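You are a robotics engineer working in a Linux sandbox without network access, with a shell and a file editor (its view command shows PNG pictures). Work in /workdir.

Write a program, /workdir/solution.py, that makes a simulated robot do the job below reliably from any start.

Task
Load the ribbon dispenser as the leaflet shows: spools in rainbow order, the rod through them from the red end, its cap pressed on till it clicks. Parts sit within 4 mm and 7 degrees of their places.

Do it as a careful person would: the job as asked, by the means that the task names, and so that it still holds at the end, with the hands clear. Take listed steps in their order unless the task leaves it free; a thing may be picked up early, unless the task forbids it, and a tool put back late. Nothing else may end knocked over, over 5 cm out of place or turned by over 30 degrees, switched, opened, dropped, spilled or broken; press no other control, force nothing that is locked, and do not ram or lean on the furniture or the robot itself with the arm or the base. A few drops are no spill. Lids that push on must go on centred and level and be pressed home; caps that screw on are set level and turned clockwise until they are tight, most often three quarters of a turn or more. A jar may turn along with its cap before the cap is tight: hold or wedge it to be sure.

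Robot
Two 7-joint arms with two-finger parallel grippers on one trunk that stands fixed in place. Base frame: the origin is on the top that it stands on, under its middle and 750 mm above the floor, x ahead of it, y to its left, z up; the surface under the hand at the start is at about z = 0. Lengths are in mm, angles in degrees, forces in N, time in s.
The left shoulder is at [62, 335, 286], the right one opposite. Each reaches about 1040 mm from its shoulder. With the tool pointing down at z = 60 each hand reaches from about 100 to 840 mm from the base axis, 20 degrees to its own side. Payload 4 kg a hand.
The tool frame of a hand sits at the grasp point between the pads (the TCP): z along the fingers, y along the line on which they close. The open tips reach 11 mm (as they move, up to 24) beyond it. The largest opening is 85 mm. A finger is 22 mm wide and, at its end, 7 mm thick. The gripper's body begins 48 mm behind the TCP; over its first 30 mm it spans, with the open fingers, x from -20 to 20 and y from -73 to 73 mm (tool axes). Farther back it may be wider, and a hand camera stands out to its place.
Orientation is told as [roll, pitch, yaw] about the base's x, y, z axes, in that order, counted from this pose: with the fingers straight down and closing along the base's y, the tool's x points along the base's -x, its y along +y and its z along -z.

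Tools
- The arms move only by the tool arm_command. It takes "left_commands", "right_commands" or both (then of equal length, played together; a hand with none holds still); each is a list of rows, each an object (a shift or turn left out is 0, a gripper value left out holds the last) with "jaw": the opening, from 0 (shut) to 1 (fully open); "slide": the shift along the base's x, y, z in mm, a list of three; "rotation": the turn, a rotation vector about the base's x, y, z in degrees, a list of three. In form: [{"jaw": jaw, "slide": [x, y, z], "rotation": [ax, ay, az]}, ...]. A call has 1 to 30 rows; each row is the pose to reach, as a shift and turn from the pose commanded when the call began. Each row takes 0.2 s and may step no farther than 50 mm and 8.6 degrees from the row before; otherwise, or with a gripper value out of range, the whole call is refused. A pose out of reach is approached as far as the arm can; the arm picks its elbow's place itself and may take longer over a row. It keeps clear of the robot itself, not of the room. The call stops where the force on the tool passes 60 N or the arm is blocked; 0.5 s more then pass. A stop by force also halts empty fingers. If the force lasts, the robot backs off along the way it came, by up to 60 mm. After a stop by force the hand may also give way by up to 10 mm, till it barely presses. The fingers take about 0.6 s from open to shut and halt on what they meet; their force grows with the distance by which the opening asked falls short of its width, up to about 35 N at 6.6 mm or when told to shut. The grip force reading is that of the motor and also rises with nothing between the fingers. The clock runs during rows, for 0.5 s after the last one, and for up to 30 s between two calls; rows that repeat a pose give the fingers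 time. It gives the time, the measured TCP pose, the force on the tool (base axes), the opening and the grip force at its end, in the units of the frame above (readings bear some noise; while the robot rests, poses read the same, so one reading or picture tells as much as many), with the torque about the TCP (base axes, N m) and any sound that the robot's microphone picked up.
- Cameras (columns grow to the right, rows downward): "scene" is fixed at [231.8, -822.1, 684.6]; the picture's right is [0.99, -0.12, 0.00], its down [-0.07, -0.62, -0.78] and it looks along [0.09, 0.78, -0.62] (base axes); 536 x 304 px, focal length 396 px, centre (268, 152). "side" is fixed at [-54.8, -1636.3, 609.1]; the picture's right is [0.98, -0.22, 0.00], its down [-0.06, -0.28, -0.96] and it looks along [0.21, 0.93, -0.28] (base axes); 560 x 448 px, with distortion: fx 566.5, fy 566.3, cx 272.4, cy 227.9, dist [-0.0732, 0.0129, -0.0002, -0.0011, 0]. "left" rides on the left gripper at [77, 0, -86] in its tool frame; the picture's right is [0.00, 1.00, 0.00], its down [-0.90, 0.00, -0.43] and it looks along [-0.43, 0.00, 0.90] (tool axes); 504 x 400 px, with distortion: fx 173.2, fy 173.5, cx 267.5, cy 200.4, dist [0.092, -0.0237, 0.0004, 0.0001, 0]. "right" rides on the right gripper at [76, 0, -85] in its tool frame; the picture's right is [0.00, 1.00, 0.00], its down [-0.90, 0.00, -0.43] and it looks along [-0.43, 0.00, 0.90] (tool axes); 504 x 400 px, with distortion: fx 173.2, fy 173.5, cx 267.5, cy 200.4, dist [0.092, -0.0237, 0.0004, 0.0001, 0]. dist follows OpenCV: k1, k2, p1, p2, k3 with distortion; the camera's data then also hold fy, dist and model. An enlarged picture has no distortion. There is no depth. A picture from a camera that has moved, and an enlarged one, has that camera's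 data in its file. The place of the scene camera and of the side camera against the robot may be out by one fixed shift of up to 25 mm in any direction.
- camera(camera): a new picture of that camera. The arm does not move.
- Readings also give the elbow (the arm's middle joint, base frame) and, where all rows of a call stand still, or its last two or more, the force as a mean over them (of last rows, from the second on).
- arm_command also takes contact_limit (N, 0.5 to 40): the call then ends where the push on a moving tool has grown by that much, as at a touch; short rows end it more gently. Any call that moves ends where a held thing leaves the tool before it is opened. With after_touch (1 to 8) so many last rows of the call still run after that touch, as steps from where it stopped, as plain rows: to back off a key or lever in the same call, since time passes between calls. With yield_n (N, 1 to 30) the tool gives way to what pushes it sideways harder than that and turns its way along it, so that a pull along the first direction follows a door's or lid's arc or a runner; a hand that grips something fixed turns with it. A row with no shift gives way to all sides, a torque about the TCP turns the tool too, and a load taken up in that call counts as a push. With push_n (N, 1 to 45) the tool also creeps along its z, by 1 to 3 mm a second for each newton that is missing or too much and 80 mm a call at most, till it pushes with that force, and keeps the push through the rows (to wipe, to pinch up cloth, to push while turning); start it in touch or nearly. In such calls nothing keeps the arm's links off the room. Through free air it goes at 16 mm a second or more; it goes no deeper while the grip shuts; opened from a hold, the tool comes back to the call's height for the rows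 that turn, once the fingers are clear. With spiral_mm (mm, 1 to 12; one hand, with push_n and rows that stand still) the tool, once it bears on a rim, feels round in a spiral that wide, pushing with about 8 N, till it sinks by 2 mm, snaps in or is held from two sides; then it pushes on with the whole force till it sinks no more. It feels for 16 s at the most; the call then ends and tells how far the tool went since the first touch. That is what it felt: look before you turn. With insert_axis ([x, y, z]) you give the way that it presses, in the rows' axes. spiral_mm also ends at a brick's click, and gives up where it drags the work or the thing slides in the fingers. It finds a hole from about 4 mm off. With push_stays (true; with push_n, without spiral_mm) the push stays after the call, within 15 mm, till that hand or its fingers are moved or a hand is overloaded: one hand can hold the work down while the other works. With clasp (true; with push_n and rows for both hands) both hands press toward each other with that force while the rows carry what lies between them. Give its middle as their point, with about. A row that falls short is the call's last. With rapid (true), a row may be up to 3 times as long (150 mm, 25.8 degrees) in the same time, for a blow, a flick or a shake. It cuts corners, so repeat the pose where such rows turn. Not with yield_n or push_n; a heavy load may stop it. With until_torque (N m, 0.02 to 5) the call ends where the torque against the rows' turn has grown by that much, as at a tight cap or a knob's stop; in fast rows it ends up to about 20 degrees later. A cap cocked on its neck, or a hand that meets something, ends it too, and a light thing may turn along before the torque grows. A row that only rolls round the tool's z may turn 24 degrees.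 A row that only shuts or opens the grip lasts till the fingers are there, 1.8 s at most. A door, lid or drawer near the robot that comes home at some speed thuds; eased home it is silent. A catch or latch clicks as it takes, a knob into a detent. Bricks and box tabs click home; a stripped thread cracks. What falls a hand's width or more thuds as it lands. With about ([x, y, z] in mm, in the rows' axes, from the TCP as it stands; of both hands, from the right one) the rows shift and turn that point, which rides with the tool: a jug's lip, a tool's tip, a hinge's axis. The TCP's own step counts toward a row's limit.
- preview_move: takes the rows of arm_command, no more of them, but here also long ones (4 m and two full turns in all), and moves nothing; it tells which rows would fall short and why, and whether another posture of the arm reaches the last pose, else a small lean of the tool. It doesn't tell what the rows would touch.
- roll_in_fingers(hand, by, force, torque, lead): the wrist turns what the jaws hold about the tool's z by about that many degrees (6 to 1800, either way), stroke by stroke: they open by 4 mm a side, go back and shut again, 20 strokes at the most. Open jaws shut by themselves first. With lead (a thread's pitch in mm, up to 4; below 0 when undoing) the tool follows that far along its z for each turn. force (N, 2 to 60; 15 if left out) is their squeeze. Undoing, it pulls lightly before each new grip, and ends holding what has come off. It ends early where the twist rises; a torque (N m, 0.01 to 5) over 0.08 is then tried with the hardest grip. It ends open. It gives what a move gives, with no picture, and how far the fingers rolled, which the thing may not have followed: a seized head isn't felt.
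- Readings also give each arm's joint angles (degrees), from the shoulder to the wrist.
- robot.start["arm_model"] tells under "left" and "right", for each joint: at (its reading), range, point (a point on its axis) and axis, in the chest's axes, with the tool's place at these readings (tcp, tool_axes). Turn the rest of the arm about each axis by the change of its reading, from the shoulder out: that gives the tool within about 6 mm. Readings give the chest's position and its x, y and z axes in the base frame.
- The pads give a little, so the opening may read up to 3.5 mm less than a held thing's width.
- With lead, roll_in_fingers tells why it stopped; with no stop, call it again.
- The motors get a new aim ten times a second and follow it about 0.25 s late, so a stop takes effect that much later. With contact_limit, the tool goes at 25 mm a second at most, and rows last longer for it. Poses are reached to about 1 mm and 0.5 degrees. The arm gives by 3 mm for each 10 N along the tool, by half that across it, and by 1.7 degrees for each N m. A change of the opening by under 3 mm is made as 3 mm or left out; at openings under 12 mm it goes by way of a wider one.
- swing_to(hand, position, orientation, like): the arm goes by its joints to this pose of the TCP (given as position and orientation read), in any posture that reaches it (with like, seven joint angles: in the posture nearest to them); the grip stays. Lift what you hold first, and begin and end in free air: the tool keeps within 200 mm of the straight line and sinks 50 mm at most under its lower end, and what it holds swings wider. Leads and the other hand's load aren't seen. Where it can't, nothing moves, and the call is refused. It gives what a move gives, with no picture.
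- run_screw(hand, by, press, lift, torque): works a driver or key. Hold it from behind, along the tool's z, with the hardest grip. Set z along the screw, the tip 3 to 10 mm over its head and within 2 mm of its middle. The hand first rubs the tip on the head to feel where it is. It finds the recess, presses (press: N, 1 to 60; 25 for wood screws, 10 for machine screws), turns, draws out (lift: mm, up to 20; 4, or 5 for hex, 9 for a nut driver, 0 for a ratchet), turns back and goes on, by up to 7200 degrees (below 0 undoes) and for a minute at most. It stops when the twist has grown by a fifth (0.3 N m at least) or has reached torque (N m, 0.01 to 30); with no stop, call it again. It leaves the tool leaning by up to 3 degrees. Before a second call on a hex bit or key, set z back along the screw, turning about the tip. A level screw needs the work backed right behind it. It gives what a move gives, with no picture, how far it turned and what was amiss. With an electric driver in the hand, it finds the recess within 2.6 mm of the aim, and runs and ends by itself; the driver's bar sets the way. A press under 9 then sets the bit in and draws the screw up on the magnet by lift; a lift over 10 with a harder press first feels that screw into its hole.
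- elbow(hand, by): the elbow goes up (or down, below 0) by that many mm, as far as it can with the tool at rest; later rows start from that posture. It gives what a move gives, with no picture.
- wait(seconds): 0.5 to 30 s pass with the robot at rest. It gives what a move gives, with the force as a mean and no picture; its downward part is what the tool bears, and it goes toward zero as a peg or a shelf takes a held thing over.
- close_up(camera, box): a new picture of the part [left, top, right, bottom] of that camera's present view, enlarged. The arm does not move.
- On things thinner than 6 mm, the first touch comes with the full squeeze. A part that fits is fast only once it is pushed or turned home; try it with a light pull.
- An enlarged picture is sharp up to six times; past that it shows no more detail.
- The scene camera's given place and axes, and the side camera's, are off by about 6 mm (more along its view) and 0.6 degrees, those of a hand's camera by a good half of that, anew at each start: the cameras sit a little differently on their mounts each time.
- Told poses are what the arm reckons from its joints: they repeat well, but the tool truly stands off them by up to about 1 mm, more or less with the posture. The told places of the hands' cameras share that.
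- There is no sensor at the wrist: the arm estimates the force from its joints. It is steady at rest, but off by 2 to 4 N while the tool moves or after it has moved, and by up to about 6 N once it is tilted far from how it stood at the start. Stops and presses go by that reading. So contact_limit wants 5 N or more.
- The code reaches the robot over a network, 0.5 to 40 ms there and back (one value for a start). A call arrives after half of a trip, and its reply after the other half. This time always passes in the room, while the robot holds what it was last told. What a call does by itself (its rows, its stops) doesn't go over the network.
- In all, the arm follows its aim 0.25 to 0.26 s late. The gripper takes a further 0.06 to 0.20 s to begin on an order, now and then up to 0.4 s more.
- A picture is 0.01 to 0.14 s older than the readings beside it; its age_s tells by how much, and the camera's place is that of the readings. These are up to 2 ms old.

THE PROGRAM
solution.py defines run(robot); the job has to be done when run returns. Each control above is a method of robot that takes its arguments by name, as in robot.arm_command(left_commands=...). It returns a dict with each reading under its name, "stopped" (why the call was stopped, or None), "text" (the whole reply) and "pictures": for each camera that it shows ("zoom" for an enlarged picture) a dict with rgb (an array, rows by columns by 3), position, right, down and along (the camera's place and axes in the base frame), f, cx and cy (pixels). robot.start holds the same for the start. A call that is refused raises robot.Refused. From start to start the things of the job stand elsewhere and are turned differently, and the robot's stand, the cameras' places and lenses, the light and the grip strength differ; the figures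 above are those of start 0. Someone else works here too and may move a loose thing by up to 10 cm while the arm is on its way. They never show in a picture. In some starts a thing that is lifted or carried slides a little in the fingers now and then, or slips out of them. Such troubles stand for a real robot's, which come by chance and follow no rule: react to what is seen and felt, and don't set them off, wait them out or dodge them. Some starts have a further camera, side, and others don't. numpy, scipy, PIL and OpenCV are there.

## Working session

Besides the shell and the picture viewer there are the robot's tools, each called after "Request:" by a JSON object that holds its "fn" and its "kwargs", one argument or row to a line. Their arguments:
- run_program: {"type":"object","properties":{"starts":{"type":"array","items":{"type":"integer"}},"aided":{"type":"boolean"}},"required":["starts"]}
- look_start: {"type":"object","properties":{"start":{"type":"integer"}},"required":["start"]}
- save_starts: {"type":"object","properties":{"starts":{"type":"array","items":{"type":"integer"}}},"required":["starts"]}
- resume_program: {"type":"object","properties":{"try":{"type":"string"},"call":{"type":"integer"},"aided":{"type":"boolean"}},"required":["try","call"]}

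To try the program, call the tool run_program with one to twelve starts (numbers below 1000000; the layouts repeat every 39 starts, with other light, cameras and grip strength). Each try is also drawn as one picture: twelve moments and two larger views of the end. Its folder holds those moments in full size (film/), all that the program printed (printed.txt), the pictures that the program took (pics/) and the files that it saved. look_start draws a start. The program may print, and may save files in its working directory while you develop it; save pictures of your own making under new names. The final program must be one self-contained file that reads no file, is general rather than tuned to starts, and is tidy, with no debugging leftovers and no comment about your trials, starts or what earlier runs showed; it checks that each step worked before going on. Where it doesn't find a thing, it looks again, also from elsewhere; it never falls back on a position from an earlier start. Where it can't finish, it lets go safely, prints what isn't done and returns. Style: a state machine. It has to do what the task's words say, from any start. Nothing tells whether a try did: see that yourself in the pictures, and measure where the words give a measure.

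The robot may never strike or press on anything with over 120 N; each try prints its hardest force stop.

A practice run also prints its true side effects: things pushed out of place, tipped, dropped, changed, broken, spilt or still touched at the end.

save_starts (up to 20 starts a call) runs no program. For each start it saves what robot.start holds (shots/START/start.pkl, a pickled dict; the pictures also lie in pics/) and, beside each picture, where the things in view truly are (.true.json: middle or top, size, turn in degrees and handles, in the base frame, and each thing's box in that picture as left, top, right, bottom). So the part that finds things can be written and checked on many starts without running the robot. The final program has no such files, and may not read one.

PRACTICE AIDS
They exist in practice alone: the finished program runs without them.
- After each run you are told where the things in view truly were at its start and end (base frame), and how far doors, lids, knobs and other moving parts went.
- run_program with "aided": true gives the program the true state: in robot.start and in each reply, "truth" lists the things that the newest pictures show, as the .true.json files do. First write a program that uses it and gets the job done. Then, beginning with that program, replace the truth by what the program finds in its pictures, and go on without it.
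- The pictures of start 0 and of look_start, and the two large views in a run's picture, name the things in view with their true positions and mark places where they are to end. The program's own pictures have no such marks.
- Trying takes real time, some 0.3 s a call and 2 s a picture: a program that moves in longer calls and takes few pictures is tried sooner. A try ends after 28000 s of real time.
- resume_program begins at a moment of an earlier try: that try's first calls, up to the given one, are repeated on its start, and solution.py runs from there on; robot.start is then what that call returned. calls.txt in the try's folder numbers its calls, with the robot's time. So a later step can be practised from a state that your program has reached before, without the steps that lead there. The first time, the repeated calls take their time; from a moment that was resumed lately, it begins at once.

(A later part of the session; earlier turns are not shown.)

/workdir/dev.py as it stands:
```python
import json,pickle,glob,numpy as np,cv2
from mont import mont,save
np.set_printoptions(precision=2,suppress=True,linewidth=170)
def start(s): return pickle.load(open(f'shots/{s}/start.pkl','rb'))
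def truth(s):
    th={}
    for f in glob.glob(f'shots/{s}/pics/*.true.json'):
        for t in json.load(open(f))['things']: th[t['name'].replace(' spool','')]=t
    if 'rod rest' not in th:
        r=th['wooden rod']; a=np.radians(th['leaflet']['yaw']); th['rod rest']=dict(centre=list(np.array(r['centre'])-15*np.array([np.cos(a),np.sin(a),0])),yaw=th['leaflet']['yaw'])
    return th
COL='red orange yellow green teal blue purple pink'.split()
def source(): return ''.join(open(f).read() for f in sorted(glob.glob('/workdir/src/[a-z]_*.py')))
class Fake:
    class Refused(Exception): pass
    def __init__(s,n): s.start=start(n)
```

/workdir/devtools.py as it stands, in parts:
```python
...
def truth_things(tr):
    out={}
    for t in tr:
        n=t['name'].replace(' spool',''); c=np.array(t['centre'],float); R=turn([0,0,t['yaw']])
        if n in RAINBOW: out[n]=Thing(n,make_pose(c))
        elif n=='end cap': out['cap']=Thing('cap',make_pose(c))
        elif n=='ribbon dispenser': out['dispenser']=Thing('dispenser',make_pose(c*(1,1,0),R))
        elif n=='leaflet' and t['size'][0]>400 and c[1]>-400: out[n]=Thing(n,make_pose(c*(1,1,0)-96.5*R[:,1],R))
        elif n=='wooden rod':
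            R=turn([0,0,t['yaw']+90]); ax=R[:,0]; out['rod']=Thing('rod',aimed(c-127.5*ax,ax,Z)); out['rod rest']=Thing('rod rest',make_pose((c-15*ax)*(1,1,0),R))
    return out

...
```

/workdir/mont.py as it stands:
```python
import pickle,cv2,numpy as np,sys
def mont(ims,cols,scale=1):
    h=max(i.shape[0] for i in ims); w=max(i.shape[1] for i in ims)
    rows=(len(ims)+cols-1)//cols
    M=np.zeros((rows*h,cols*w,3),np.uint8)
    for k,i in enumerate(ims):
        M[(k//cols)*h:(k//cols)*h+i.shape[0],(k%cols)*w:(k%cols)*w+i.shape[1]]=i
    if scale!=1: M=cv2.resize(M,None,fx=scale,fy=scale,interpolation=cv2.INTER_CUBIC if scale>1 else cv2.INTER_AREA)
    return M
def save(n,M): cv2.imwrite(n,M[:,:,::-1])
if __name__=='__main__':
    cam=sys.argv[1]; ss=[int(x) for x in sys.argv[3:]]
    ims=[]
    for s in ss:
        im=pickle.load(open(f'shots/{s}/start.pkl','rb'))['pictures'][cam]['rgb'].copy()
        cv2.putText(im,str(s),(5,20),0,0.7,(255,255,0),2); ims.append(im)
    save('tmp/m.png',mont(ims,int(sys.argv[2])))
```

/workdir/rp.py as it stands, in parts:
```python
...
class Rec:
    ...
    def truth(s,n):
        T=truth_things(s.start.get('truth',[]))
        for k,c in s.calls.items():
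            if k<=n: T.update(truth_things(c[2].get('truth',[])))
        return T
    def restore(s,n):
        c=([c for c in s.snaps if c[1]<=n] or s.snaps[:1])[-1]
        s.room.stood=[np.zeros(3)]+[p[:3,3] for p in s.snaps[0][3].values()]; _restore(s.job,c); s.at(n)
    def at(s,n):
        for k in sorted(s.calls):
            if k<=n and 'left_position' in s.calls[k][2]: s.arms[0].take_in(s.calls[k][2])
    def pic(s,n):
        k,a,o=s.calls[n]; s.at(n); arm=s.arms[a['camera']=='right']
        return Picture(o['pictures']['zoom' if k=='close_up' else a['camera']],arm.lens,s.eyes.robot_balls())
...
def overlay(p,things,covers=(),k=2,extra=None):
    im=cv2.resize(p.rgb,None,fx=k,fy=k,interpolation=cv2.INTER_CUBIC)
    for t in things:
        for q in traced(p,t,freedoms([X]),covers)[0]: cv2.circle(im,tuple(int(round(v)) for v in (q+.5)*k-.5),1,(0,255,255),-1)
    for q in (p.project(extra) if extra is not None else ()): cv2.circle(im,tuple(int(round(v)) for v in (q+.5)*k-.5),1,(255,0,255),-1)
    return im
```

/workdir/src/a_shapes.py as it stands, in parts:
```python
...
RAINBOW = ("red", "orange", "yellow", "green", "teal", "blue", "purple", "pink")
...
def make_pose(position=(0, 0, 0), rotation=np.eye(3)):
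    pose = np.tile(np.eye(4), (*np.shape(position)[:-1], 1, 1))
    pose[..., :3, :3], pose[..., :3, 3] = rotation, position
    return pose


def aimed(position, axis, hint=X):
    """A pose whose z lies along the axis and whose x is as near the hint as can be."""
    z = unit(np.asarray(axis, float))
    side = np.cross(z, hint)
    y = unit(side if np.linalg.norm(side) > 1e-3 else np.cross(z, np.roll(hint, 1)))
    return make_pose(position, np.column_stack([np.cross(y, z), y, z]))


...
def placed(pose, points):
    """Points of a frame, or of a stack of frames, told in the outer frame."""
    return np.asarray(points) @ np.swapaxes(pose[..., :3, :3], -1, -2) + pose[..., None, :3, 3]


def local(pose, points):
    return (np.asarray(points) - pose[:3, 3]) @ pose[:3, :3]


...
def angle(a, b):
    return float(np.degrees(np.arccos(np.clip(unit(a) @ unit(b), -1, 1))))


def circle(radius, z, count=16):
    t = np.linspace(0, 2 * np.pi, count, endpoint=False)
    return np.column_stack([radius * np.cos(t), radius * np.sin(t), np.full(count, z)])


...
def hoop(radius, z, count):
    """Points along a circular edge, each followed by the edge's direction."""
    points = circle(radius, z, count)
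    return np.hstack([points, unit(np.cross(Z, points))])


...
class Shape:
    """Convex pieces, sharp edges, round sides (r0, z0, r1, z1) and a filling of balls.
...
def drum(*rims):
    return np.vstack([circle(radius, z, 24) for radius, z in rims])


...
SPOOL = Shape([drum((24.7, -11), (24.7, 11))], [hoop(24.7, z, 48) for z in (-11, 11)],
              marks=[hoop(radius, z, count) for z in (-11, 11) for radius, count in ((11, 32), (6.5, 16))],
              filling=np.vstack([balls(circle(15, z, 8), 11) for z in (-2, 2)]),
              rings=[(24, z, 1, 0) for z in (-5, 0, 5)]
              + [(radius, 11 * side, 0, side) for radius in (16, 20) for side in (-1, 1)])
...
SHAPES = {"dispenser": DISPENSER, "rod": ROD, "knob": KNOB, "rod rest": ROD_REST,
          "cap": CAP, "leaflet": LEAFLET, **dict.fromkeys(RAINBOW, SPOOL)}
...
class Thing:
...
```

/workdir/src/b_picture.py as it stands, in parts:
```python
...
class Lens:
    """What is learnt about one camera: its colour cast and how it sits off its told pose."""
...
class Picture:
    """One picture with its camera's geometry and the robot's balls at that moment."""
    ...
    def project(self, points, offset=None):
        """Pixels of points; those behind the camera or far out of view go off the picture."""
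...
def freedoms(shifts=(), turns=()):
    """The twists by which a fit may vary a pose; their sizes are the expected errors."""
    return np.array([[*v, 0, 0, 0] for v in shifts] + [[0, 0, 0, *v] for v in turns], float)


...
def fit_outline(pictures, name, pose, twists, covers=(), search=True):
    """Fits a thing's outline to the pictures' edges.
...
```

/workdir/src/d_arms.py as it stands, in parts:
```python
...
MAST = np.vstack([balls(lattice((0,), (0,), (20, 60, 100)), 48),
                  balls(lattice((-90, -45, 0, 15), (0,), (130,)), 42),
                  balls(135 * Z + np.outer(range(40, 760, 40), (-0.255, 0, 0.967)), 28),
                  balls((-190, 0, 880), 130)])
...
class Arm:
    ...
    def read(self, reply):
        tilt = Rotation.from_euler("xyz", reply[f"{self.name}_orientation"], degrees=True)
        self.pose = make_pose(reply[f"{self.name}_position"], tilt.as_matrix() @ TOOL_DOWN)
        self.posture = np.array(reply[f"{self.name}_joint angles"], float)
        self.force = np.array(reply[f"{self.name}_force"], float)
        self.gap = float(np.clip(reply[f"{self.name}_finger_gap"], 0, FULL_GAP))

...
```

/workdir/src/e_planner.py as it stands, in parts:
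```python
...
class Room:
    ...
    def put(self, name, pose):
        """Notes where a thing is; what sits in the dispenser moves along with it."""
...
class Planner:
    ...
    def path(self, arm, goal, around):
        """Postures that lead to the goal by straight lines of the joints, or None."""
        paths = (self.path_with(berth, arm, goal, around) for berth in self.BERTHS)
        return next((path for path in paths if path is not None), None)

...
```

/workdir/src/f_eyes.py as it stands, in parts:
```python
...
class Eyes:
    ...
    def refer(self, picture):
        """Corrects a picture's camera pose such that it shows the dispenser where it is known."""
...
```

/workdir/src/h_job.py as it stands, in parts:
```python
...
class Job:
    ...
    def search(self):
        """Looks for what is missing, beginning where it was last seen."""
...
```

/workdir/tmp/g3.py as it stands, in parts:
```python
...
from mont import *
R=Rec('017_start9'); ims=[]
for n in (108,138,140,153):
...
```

View /workdir/tmp/m.png

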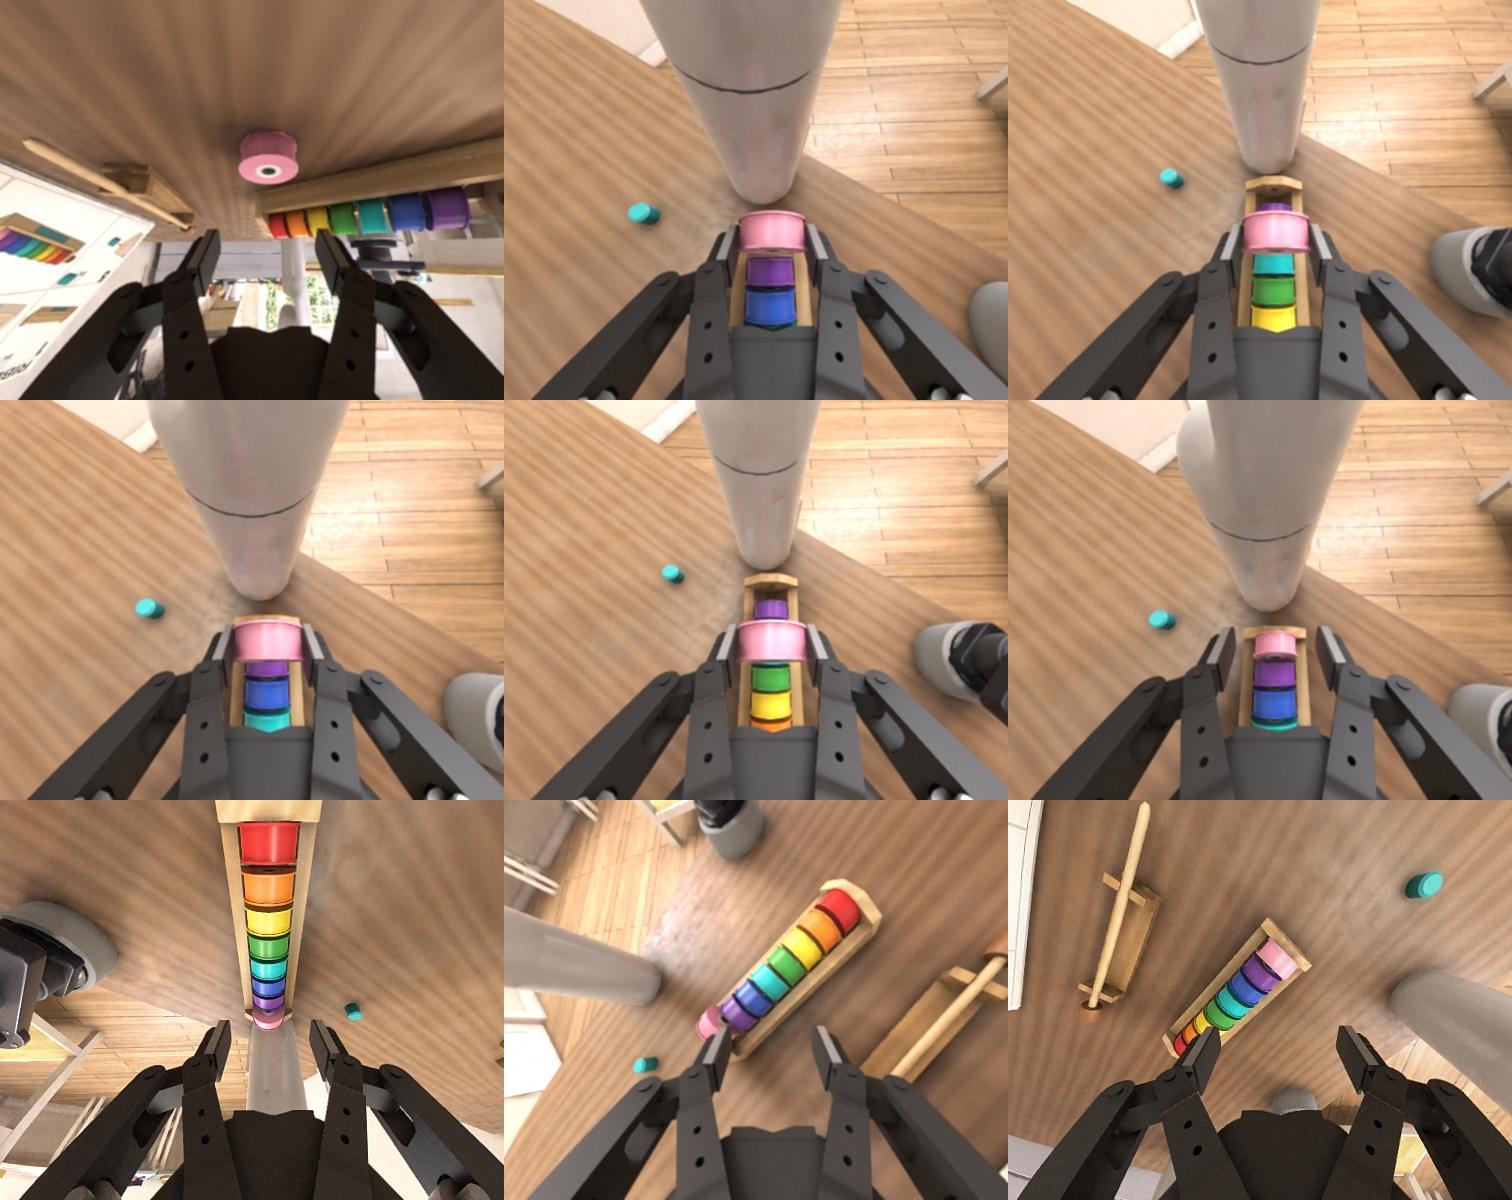

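```bash
cd /workdir && cat devtools.py | head -50; cat > tmp/g5.py <<'E'
from rp import *
from mont import *
R=Rec('017_start9'); ims=[]
n=140; R.restore(n); p=R.pic(n); T=R.truth(n); R.room.put('dispenser',T['dispenser'].pose); R.eyes.refer(p)
print([ (t['name'],t) for t in R.calls[n][2]['truth'] if 'teal' in t['name']])
for n,name in ((140,'teal'),(108,'orange')):
    R.restore(n); p=R.pic(n); T=R.truth(n); R.room.put('dispenser',T['dispenser'].pose); R.eyes.refer(p)
    pose=aimed(T[name].position,T['dispenser'].pose[:3,0],Z)
    pts=np.vstack([circle(25,z,120) for z in(-11,-9,9,11)]+[circle(23.3,z,120) for z in (-9,9)]); pts=pts[pts[:,0]>-3]
    k=7; im=overlay(p,[],k=k,extra=placed(pose,pts)); c=(p.project(pose[:3,3]+15*Z)*k).astype(int)
    ims.append(im[max(c[1]-260,0):c[1]+260,c[0]-420:c[0]+420])
save('tmp/m.png',mont(ims,2))
E
./py tmp/g5.py
```

```text
# ---- dev only
import pickle as _pk, time as _time
np.set_printoptions(precision=1,suppress=True,linewidth=160)
def truth_things(tr):
    out={}
    for t in tr:
        n=t['name'].replace(' spool',''); c=np.array(t['centre'],float); R=turn([0,0,t['yaw']])
        if n in RAINBOW: out[n]=Thing(n,make_pose(c))
        elif n=='end cap': out['cap']=Thing('cap',make_pose(c))
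        elif n=='ribbon dispenser': out['dispenser']=Thing('dispenser',make_pose(c*(1,1,0),R))
        elif n=='leaflet' and t['size'][0]>400 and c[1]>-400: out[n]=Thing(n,make_pose(c*(1,1,0)-96.5*R[:,1],R))
        elif n=='wooden rod':
            R=turn([0,0,t['yaw']+90]); ax=R[:,0]; out['rod']=Thing('rod',aimed(c-127.5*ax,ax,Z)); out['rod rest']=Thing('rod rest',make_pose((c-15*ax)*(1,1,0),R))
    return out

def _restore(job,c):
    r=job.room; r.things={k:Thing(k,p) for k,p in c[3].items()}; r.fitted=dict(c[4]); r.lost=set(); r.clear(c[5]); job.part=c[2]
    for a,d in zip(job.arms,c[6]): a.lens.__dict__.update(d)
    if len(c)>7:
        x=c[7]; r.lost=set(x['lost']); r.stood=x['stood']; job.eyes.label_votes=x['votes']; job.eyes.sightings=[Sighting(*v) for v in x['sightings']]; job.eyes.moves.update(x['moves']); job.inspected=x['inspected']
        for a,l,cl in zip(job.arms,x['loads'],x['claims']): a.load=l and Thing(*l); a.claim=cl
[('teal spool', {'name': 'teal spool', 'centre': [166.0, -37.0, 40.0], 'size': [50.0, 50.0, 22.0], 'yaw': -41.0, 'tilt': 90, 'foot_top_z': [9.0, 71.0]})]
```

View /workdir/tmp/m.png

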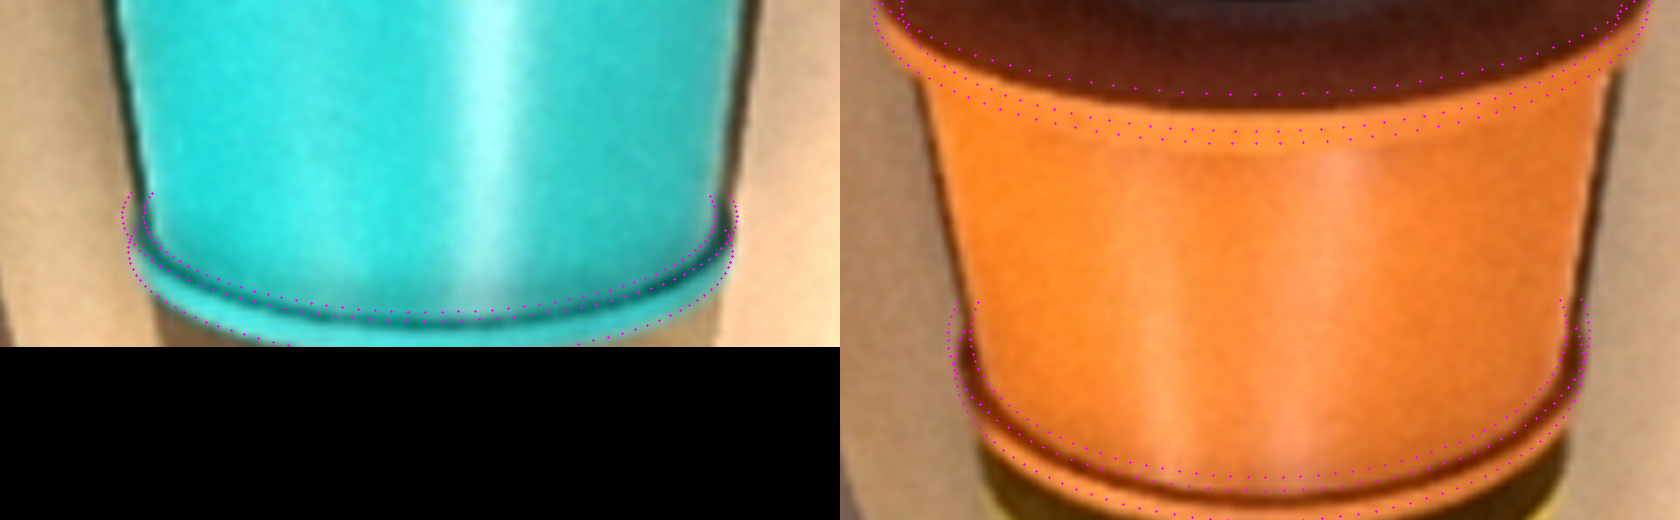

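```bash
cd /workdir && cat > tmp/g6.py <<'E'
# in-hand spool measurements against the truth
from rp import *
import glob,os
out=[]
for run in sorted(glob.glob('runs/01[57]_*')):
    if not os.path.exists(run+'/calls.pkl'): continue
    R=Rec(os.path.basename(run)); log=open(run+'/log.txt').read().split('\n')
    for l in log:
        m=re.search(r"#(\d+)\s+hold \[.*\('(\w+)'",l)
        if m and m[2] in RAINBOW and R.calls[int(m[1])][0]=='camera':
            n=int(m[1]); R.restore(n); arm=R.job.holder
            if not arm or arm.load.name!=m[2]: continue
            t=[t for t in R.calls[n][2]['truth'] if t['name']==m[2]+' spool']
            if not t: continue
            p=R.pic(n); R.at(n)
            out.append((run,n,m[2],R.calls[n][2]['pictures'][arm.name],dict(arm.lens.__dict__),arm.pose.copy(),arm.load.pose.copy(),t[0]))
pickle.dump(out,open('tmp/held.pkl','wb')); print(len(out))
E
./py tmp/g6.py; cat > tmp/g7.py <<'E'
from rp import *
D=pickle.load(open('tmp/held.pkl','rb')); rows={}
for run,n,name,data,lens,tool,load,t in D:
    L=Lens(); L.__dict__.update(lens); p=Picture(data,L,MAST); x,y,z=tool[:3,:3].T; r=[]
    for s in (1,3.5):
        f=fit_outline([p],name,tool@load,freedoms([4*s*x,1.5*y,4*s*z],[7*s*y]),None)
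        tilt=angle(f.pose[:3,2],Z); tilt=min(tilt,180-tilt); tt=t.get('tilt',0); tt=min(tt,180-tt)
        r+=[f.quality,*(local(tool,f.pose[:3,3])-local(tool,t['centre']))[[0,2]],tilt-tt]
    r+=[*(load[:3,3]-local(tool,t['centre']))[[0,2]]]
    key=tuple(load[:3,2].round(1)[[0,2]]); rows.setdefault(key,[]).append(r)
    if max(abs(r[1]),abs(r[2]),abs(r[5]),abs(r[6]),abs(r[8]),abs(r[9]))>3.5 or r[4]>r[0]+.05: print(run,n,name,key,np.round(r,2).tolist())
np.set_printoptions(precision=2)
for k,v in rows.items(): print(k,len(v),'\n mean',np.mean(v,0),'\n sd  ',np.std(v,0),'minq',np.min(v,0)[0])
E
./py tmp/g7.py
```

```text
169
runs/015_start10 73 yellow (np.float64(-0.7), np.float64(-0.7)) [0.58, -2.61, 2.27, -0.42, 0.6, -8.11, 8.89, -0.91, 1.24, -1.42]
runs/015_start13 63 yellow (np.float64(-0.7), np.float64(-0.7)) [0.59, -1.65, 4.13, -0.84, 0.6, -6.11, 9.19, -1.21, 0.93, 0.03]
runs/015_start2 48 orange (np.float64(0.9), np.float64(-0.5)) [0.88, 0.57, -0.78, -0.7, 0.88, 0.69, -0.91, -0.75, -2.14, 3.61]
runs/015_start4 114 blue (np.float64(-0.7), np.float64(-0.7)) [0.68, -2.38, 2.75, -0.69, 0.69, -6.19, 7.12, -0.55, -0.66, 0.32]
runs/015_start6 49 orange (np.float64(0.7), np.float64(-0.7)) [0.89, 0.82, -0.26, -0.8, 0.88, 0.85, -0.27, -0.88, 3.39, 5.12]
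runs/015_start7 97 green (np.float64(-0.7), np.float64(-0.7)) [0.67, -1.16, 3.91, -0.09, 0.68, -1.29, 4.11, -0.01, 0.67, 0.49]
runs/017_start13 63 yellow (np.float64(-0.7), np.float64(-0.7)) [0.67, -2.34, 3.96, -0.89, 0.65, -6.87, 9.06, -1.32, 0.31, 0.33]
runs/017_start13 81 green (np.float64(-0.7), np.float64(-0.7)) [0.7, -1.86, 3.76, -0.24, 0.67, -6.57, 9.11, -0.68, -0.25, 0.58]
runs/017_start13 135 purple (np.float64(0.7), np.float64(-0.7)) [0.81, -0.04, 0.25, 0.91, 0.81, 0.13, 0.22, 0.09, 3.96, 3.91]
runs/017_start4 114 blue (np.float64(-0.7), np.float64(-0.7)) [0.66, -4.22, 4.93, -1.73, 0.69, -7.38, 9.14, -0.15, -1.36, 1.5]
runs/017_start8 144 purple (np.float64(0.7), np.float64(-0.7)) [0.82, -0.4, 0.51, -1.31, 0.83, -0.32, 0.41, -1.3, -0.23, 5.14]
(np.float64(0.9), np.float64(-0.5)) 129 
 mean [ 0.84 -0.1  -0.33 -0.8   0.84 -0.09 -0.34 -0.82  0.    0.18] 
 sd   [0.04 0.9  0.63 0.6  0.04 0.93 0.66 0.61 0.77 0.94] minq 0.75068340626915
(np.float64(0.7), np.float64(-0.7)) 28 
 mean [ 0.84 -0.19 -0.07 -1.2   0.84 -0.17 -0.   -1.43  0.22  0.65] 
 sd   [0.03 0.82 0.78 0.97 0.03 0.84 0.69 1.19 1.2  1.6 ] minq 0.7930779435778897
(np.float64(-0.7), np.float64(-0.7)) 12 
 mean [ 0.66 -1.79  2.64 -0.63  0.67 -4.13  5.43 -0.57  0.13  0.08] 
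 sd   [0.04 1.06 1.51 0.55 0.04 2.85 3.48 0.44 0.79 0.97] minq 0.5840381179651308
```

```bash
cd /workdir && cat > tmp/g8.py <<'E'
from rp import *
D=pickle.load(open('tmp/held.pkl','rb'))
S0=SPOOL
def variant(edges,pieces=None,barrels=()):
    s=Shape(pieces or [drum((24.7,-11),(24.7,11))],edges,barrels,marks=S0.marks); s.paint,s.facing,s.filling=S0.paint,S0.facing,S0.filling
    for n in RAINBOW: SHAPES[n]=s
P3=lambda r,z:[drum((24.7,-11),(24.7,-z)),drum((24.7,z),(24.7,11)),drum((r,-z),(r,z))]
V=dict(inner=dict(edges=[hoop(24.7,z,48) for z in(-11,-9,9,11)]),
 barrel=dict(edges=[hoop(24.7,z,48) for z in(-11,11)],pieces=P3(23.2,9),barrels=[(23.2,-9,23.2,9)]),
 both=dict(edges=[hoop(24.7,z,48) for z in(-11,-9,9,11)],pieces=P3(23.2,9),barrels=[(23.2,-9,23.2,9)]),
 r25=dict(edges=[hoop(25,z,48) for z in(-11,11)],pieces=[drum((25,-11),(25,11))]),
 z107=dict(edges=[hoop(24.7,z,48) for z in(-10.6,10.6)],pieces=[drum((24.7,-10.6),(24.7,10.6))]))
np.set_printoptions(precision=2)
for vn,v in V.items():
  variant(**v); rows={}; print('==',vn)
  for i,(run,n,name,data,lens,tool,load,t) in enumerate(D):
    key=tuple(load[:3,2].round(1)[[0,2]].tolist())
    if key[0]>0 and i%6: continue
    L=Lens(); L.__dict__.update(lens); p=Picture(data,L,MAST); x,y,z=tool[:3,:3].T; r=[]
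    for s in (1,3.5):
        f=fit_outline([p],name,tool@load,freedoms([4*s*x,1.5*y,4*s*z],[7*s*y]),None)
        tilt=angle(f.pose[:3,2],Z); tilt=min(tilt,180-tilt); tt=t.get('tilt',0); tt=min(tt,180-tt)
        r+=[f.quality,*(local(tool,f.pose[:3,3])-local(tool,t['centre']))[[0,2]],tilt-tt]
    rows.setdefault(key,[]).append(r)
  for k,v in rows.items(): print(k,len(v),' mean',np.mean(v,0),' sd',np.std(v,0))
variant(**V['inner'])
from mont import *
ims=[]
for run,n,name,data,lens,tool,load,t in [d for d in D if d[6][0,2]<0][:6]:
    L=Lens(); L.__dict__.update(lens); p=Picture(data,L,MAST); pose=make_pose(t['centre'],(tool@load)[:3,:3]); k=6
    im=overlay(p,[Thing(name,pose)],None,k=k); c=(p.project(pose[:3,3])*k).astype(int); ims.append(im[c[1]-200:c[1]+200,c[0]-260:c[0]+260])
save('tmp/m.png',mont(ims,3))
E
./py tmp/g8.py
```

```text
== inner
(0.9, -0.5) 22  mean [ 0.81 -0.06 -0.32 -0.5   0.81 -0.04 -0.34 -0.5 ]  sd [0.04 0.97 0.76 0.86 0.04 0.99 0.78 0.86]
(-0.7, -0.7) 12  mean [ 0.46  1.53 -0.44 -4.14  0.45  0.67  0.38 -4.19]  sd [0.04 1.01 1.36 1.3  0.05 3.49 3.75 2.37]
(0.7, -0.7) 4  mean [ 0.84  0.63 -0.64 -0.64  0.85  0.7  -0.68 -0.96]  sd [0.03 0.33 0.33 1.1  0.03 0.31 0.35 1.61]
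== barrel
(0.9, -0.5) 22  mean [ 0.83 -0.15 -0.14 -0.91  0.83 -0.13 -0.16 -0.93]  sd [0.04 0.98 0.73 0.84 0.04 1.03 0.75 0.87]
(-0.7, -0.7) 12  mean [ 0.66 -1.08  2.27 -0.95  0.65 -3.44  4.65 -0.62]  sd [0.03 1.17 1.11 1.27 0.03 2.62 3.33 0.51]
(0.7, -0.7) 4  mean [ 0.85  0.09  0.06 -1.26  0.85  0.2  -0.23 -1.62]  sd [0.03 0.52 0.41 0.34 0.03 0.45 0.52 0.68]
== both
(0.9, -0.5) 22  mean [ 0.81 -0.06 -0.32 -0.48  0.81 -0.05 -0.33 -0.49]  sd [0.04 0.97 0.77 0.87 0.04 0.99 0.77 0.87]
(-0.7, -0.7) 12  mean [ 0.47  1.15  0.17 -4.36  0.46  1.09  0.31 -4.63]  sd [0.04 1.38 1.2  1.72 0.04 3.04 2.99 2.39]
(0.7, -0.7) 4  mean [ 0.84  0.63 -0.64 -0.64  0.85  0.7  -0.68 -0.96]  sd [0.03 0.33 0.33 1.1  0.03 0.31 0.35 1.61]
== r25
(0.9, -0.5) 22  mean [ 0.83 -0.9   0.89 -0.98  0.83 -0.89  0.82 -0.83]  sd [0.04 1.04 0.77 0.89 0.04 1.07 0.72 0.29]
(-0.7, -0.7) 12  mean [ 0.66 -1.94  2.85 -0.51  0.67 -4.29  5.83 -0.91]  sd [0.04 0.81 1.46 0.43 0.05 2.59 2.99 1.03]
(0.7, -0.7) 4  mean [ 0.85 -0.72  1.17 -1.6   0.85 -0.67  1.36 -2.88]  sd [0.03 0.6  0.46 0.51 0.03 0.62 0.61 1.25]
== z107
(0.9, -0.5) 22  mean [ 0.83  0.14 -0.4  -0.82  0.83  0.16 -0.41 -0.83]  sd [0.04 0.96 0.75 0.85 0.04 0.98 0.76 0.86]
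(-0.7, -0.7) 12  mean [ 0.66 -0.75  1.08 -0.59  0.67 -2.47  3.18 -0.88]  sd [0.05 1.33 1.37 0.83 0.04 2.51 2.82 0.92]
(0.7, -0.7) 4  mean [ 0.85  0.35 -0.23 -1.27  0.85  0.34 -0.11 -1.77]  sd [0.03 0.5  0.37 0.29 0.03 0.52 0.44 0.75]
```

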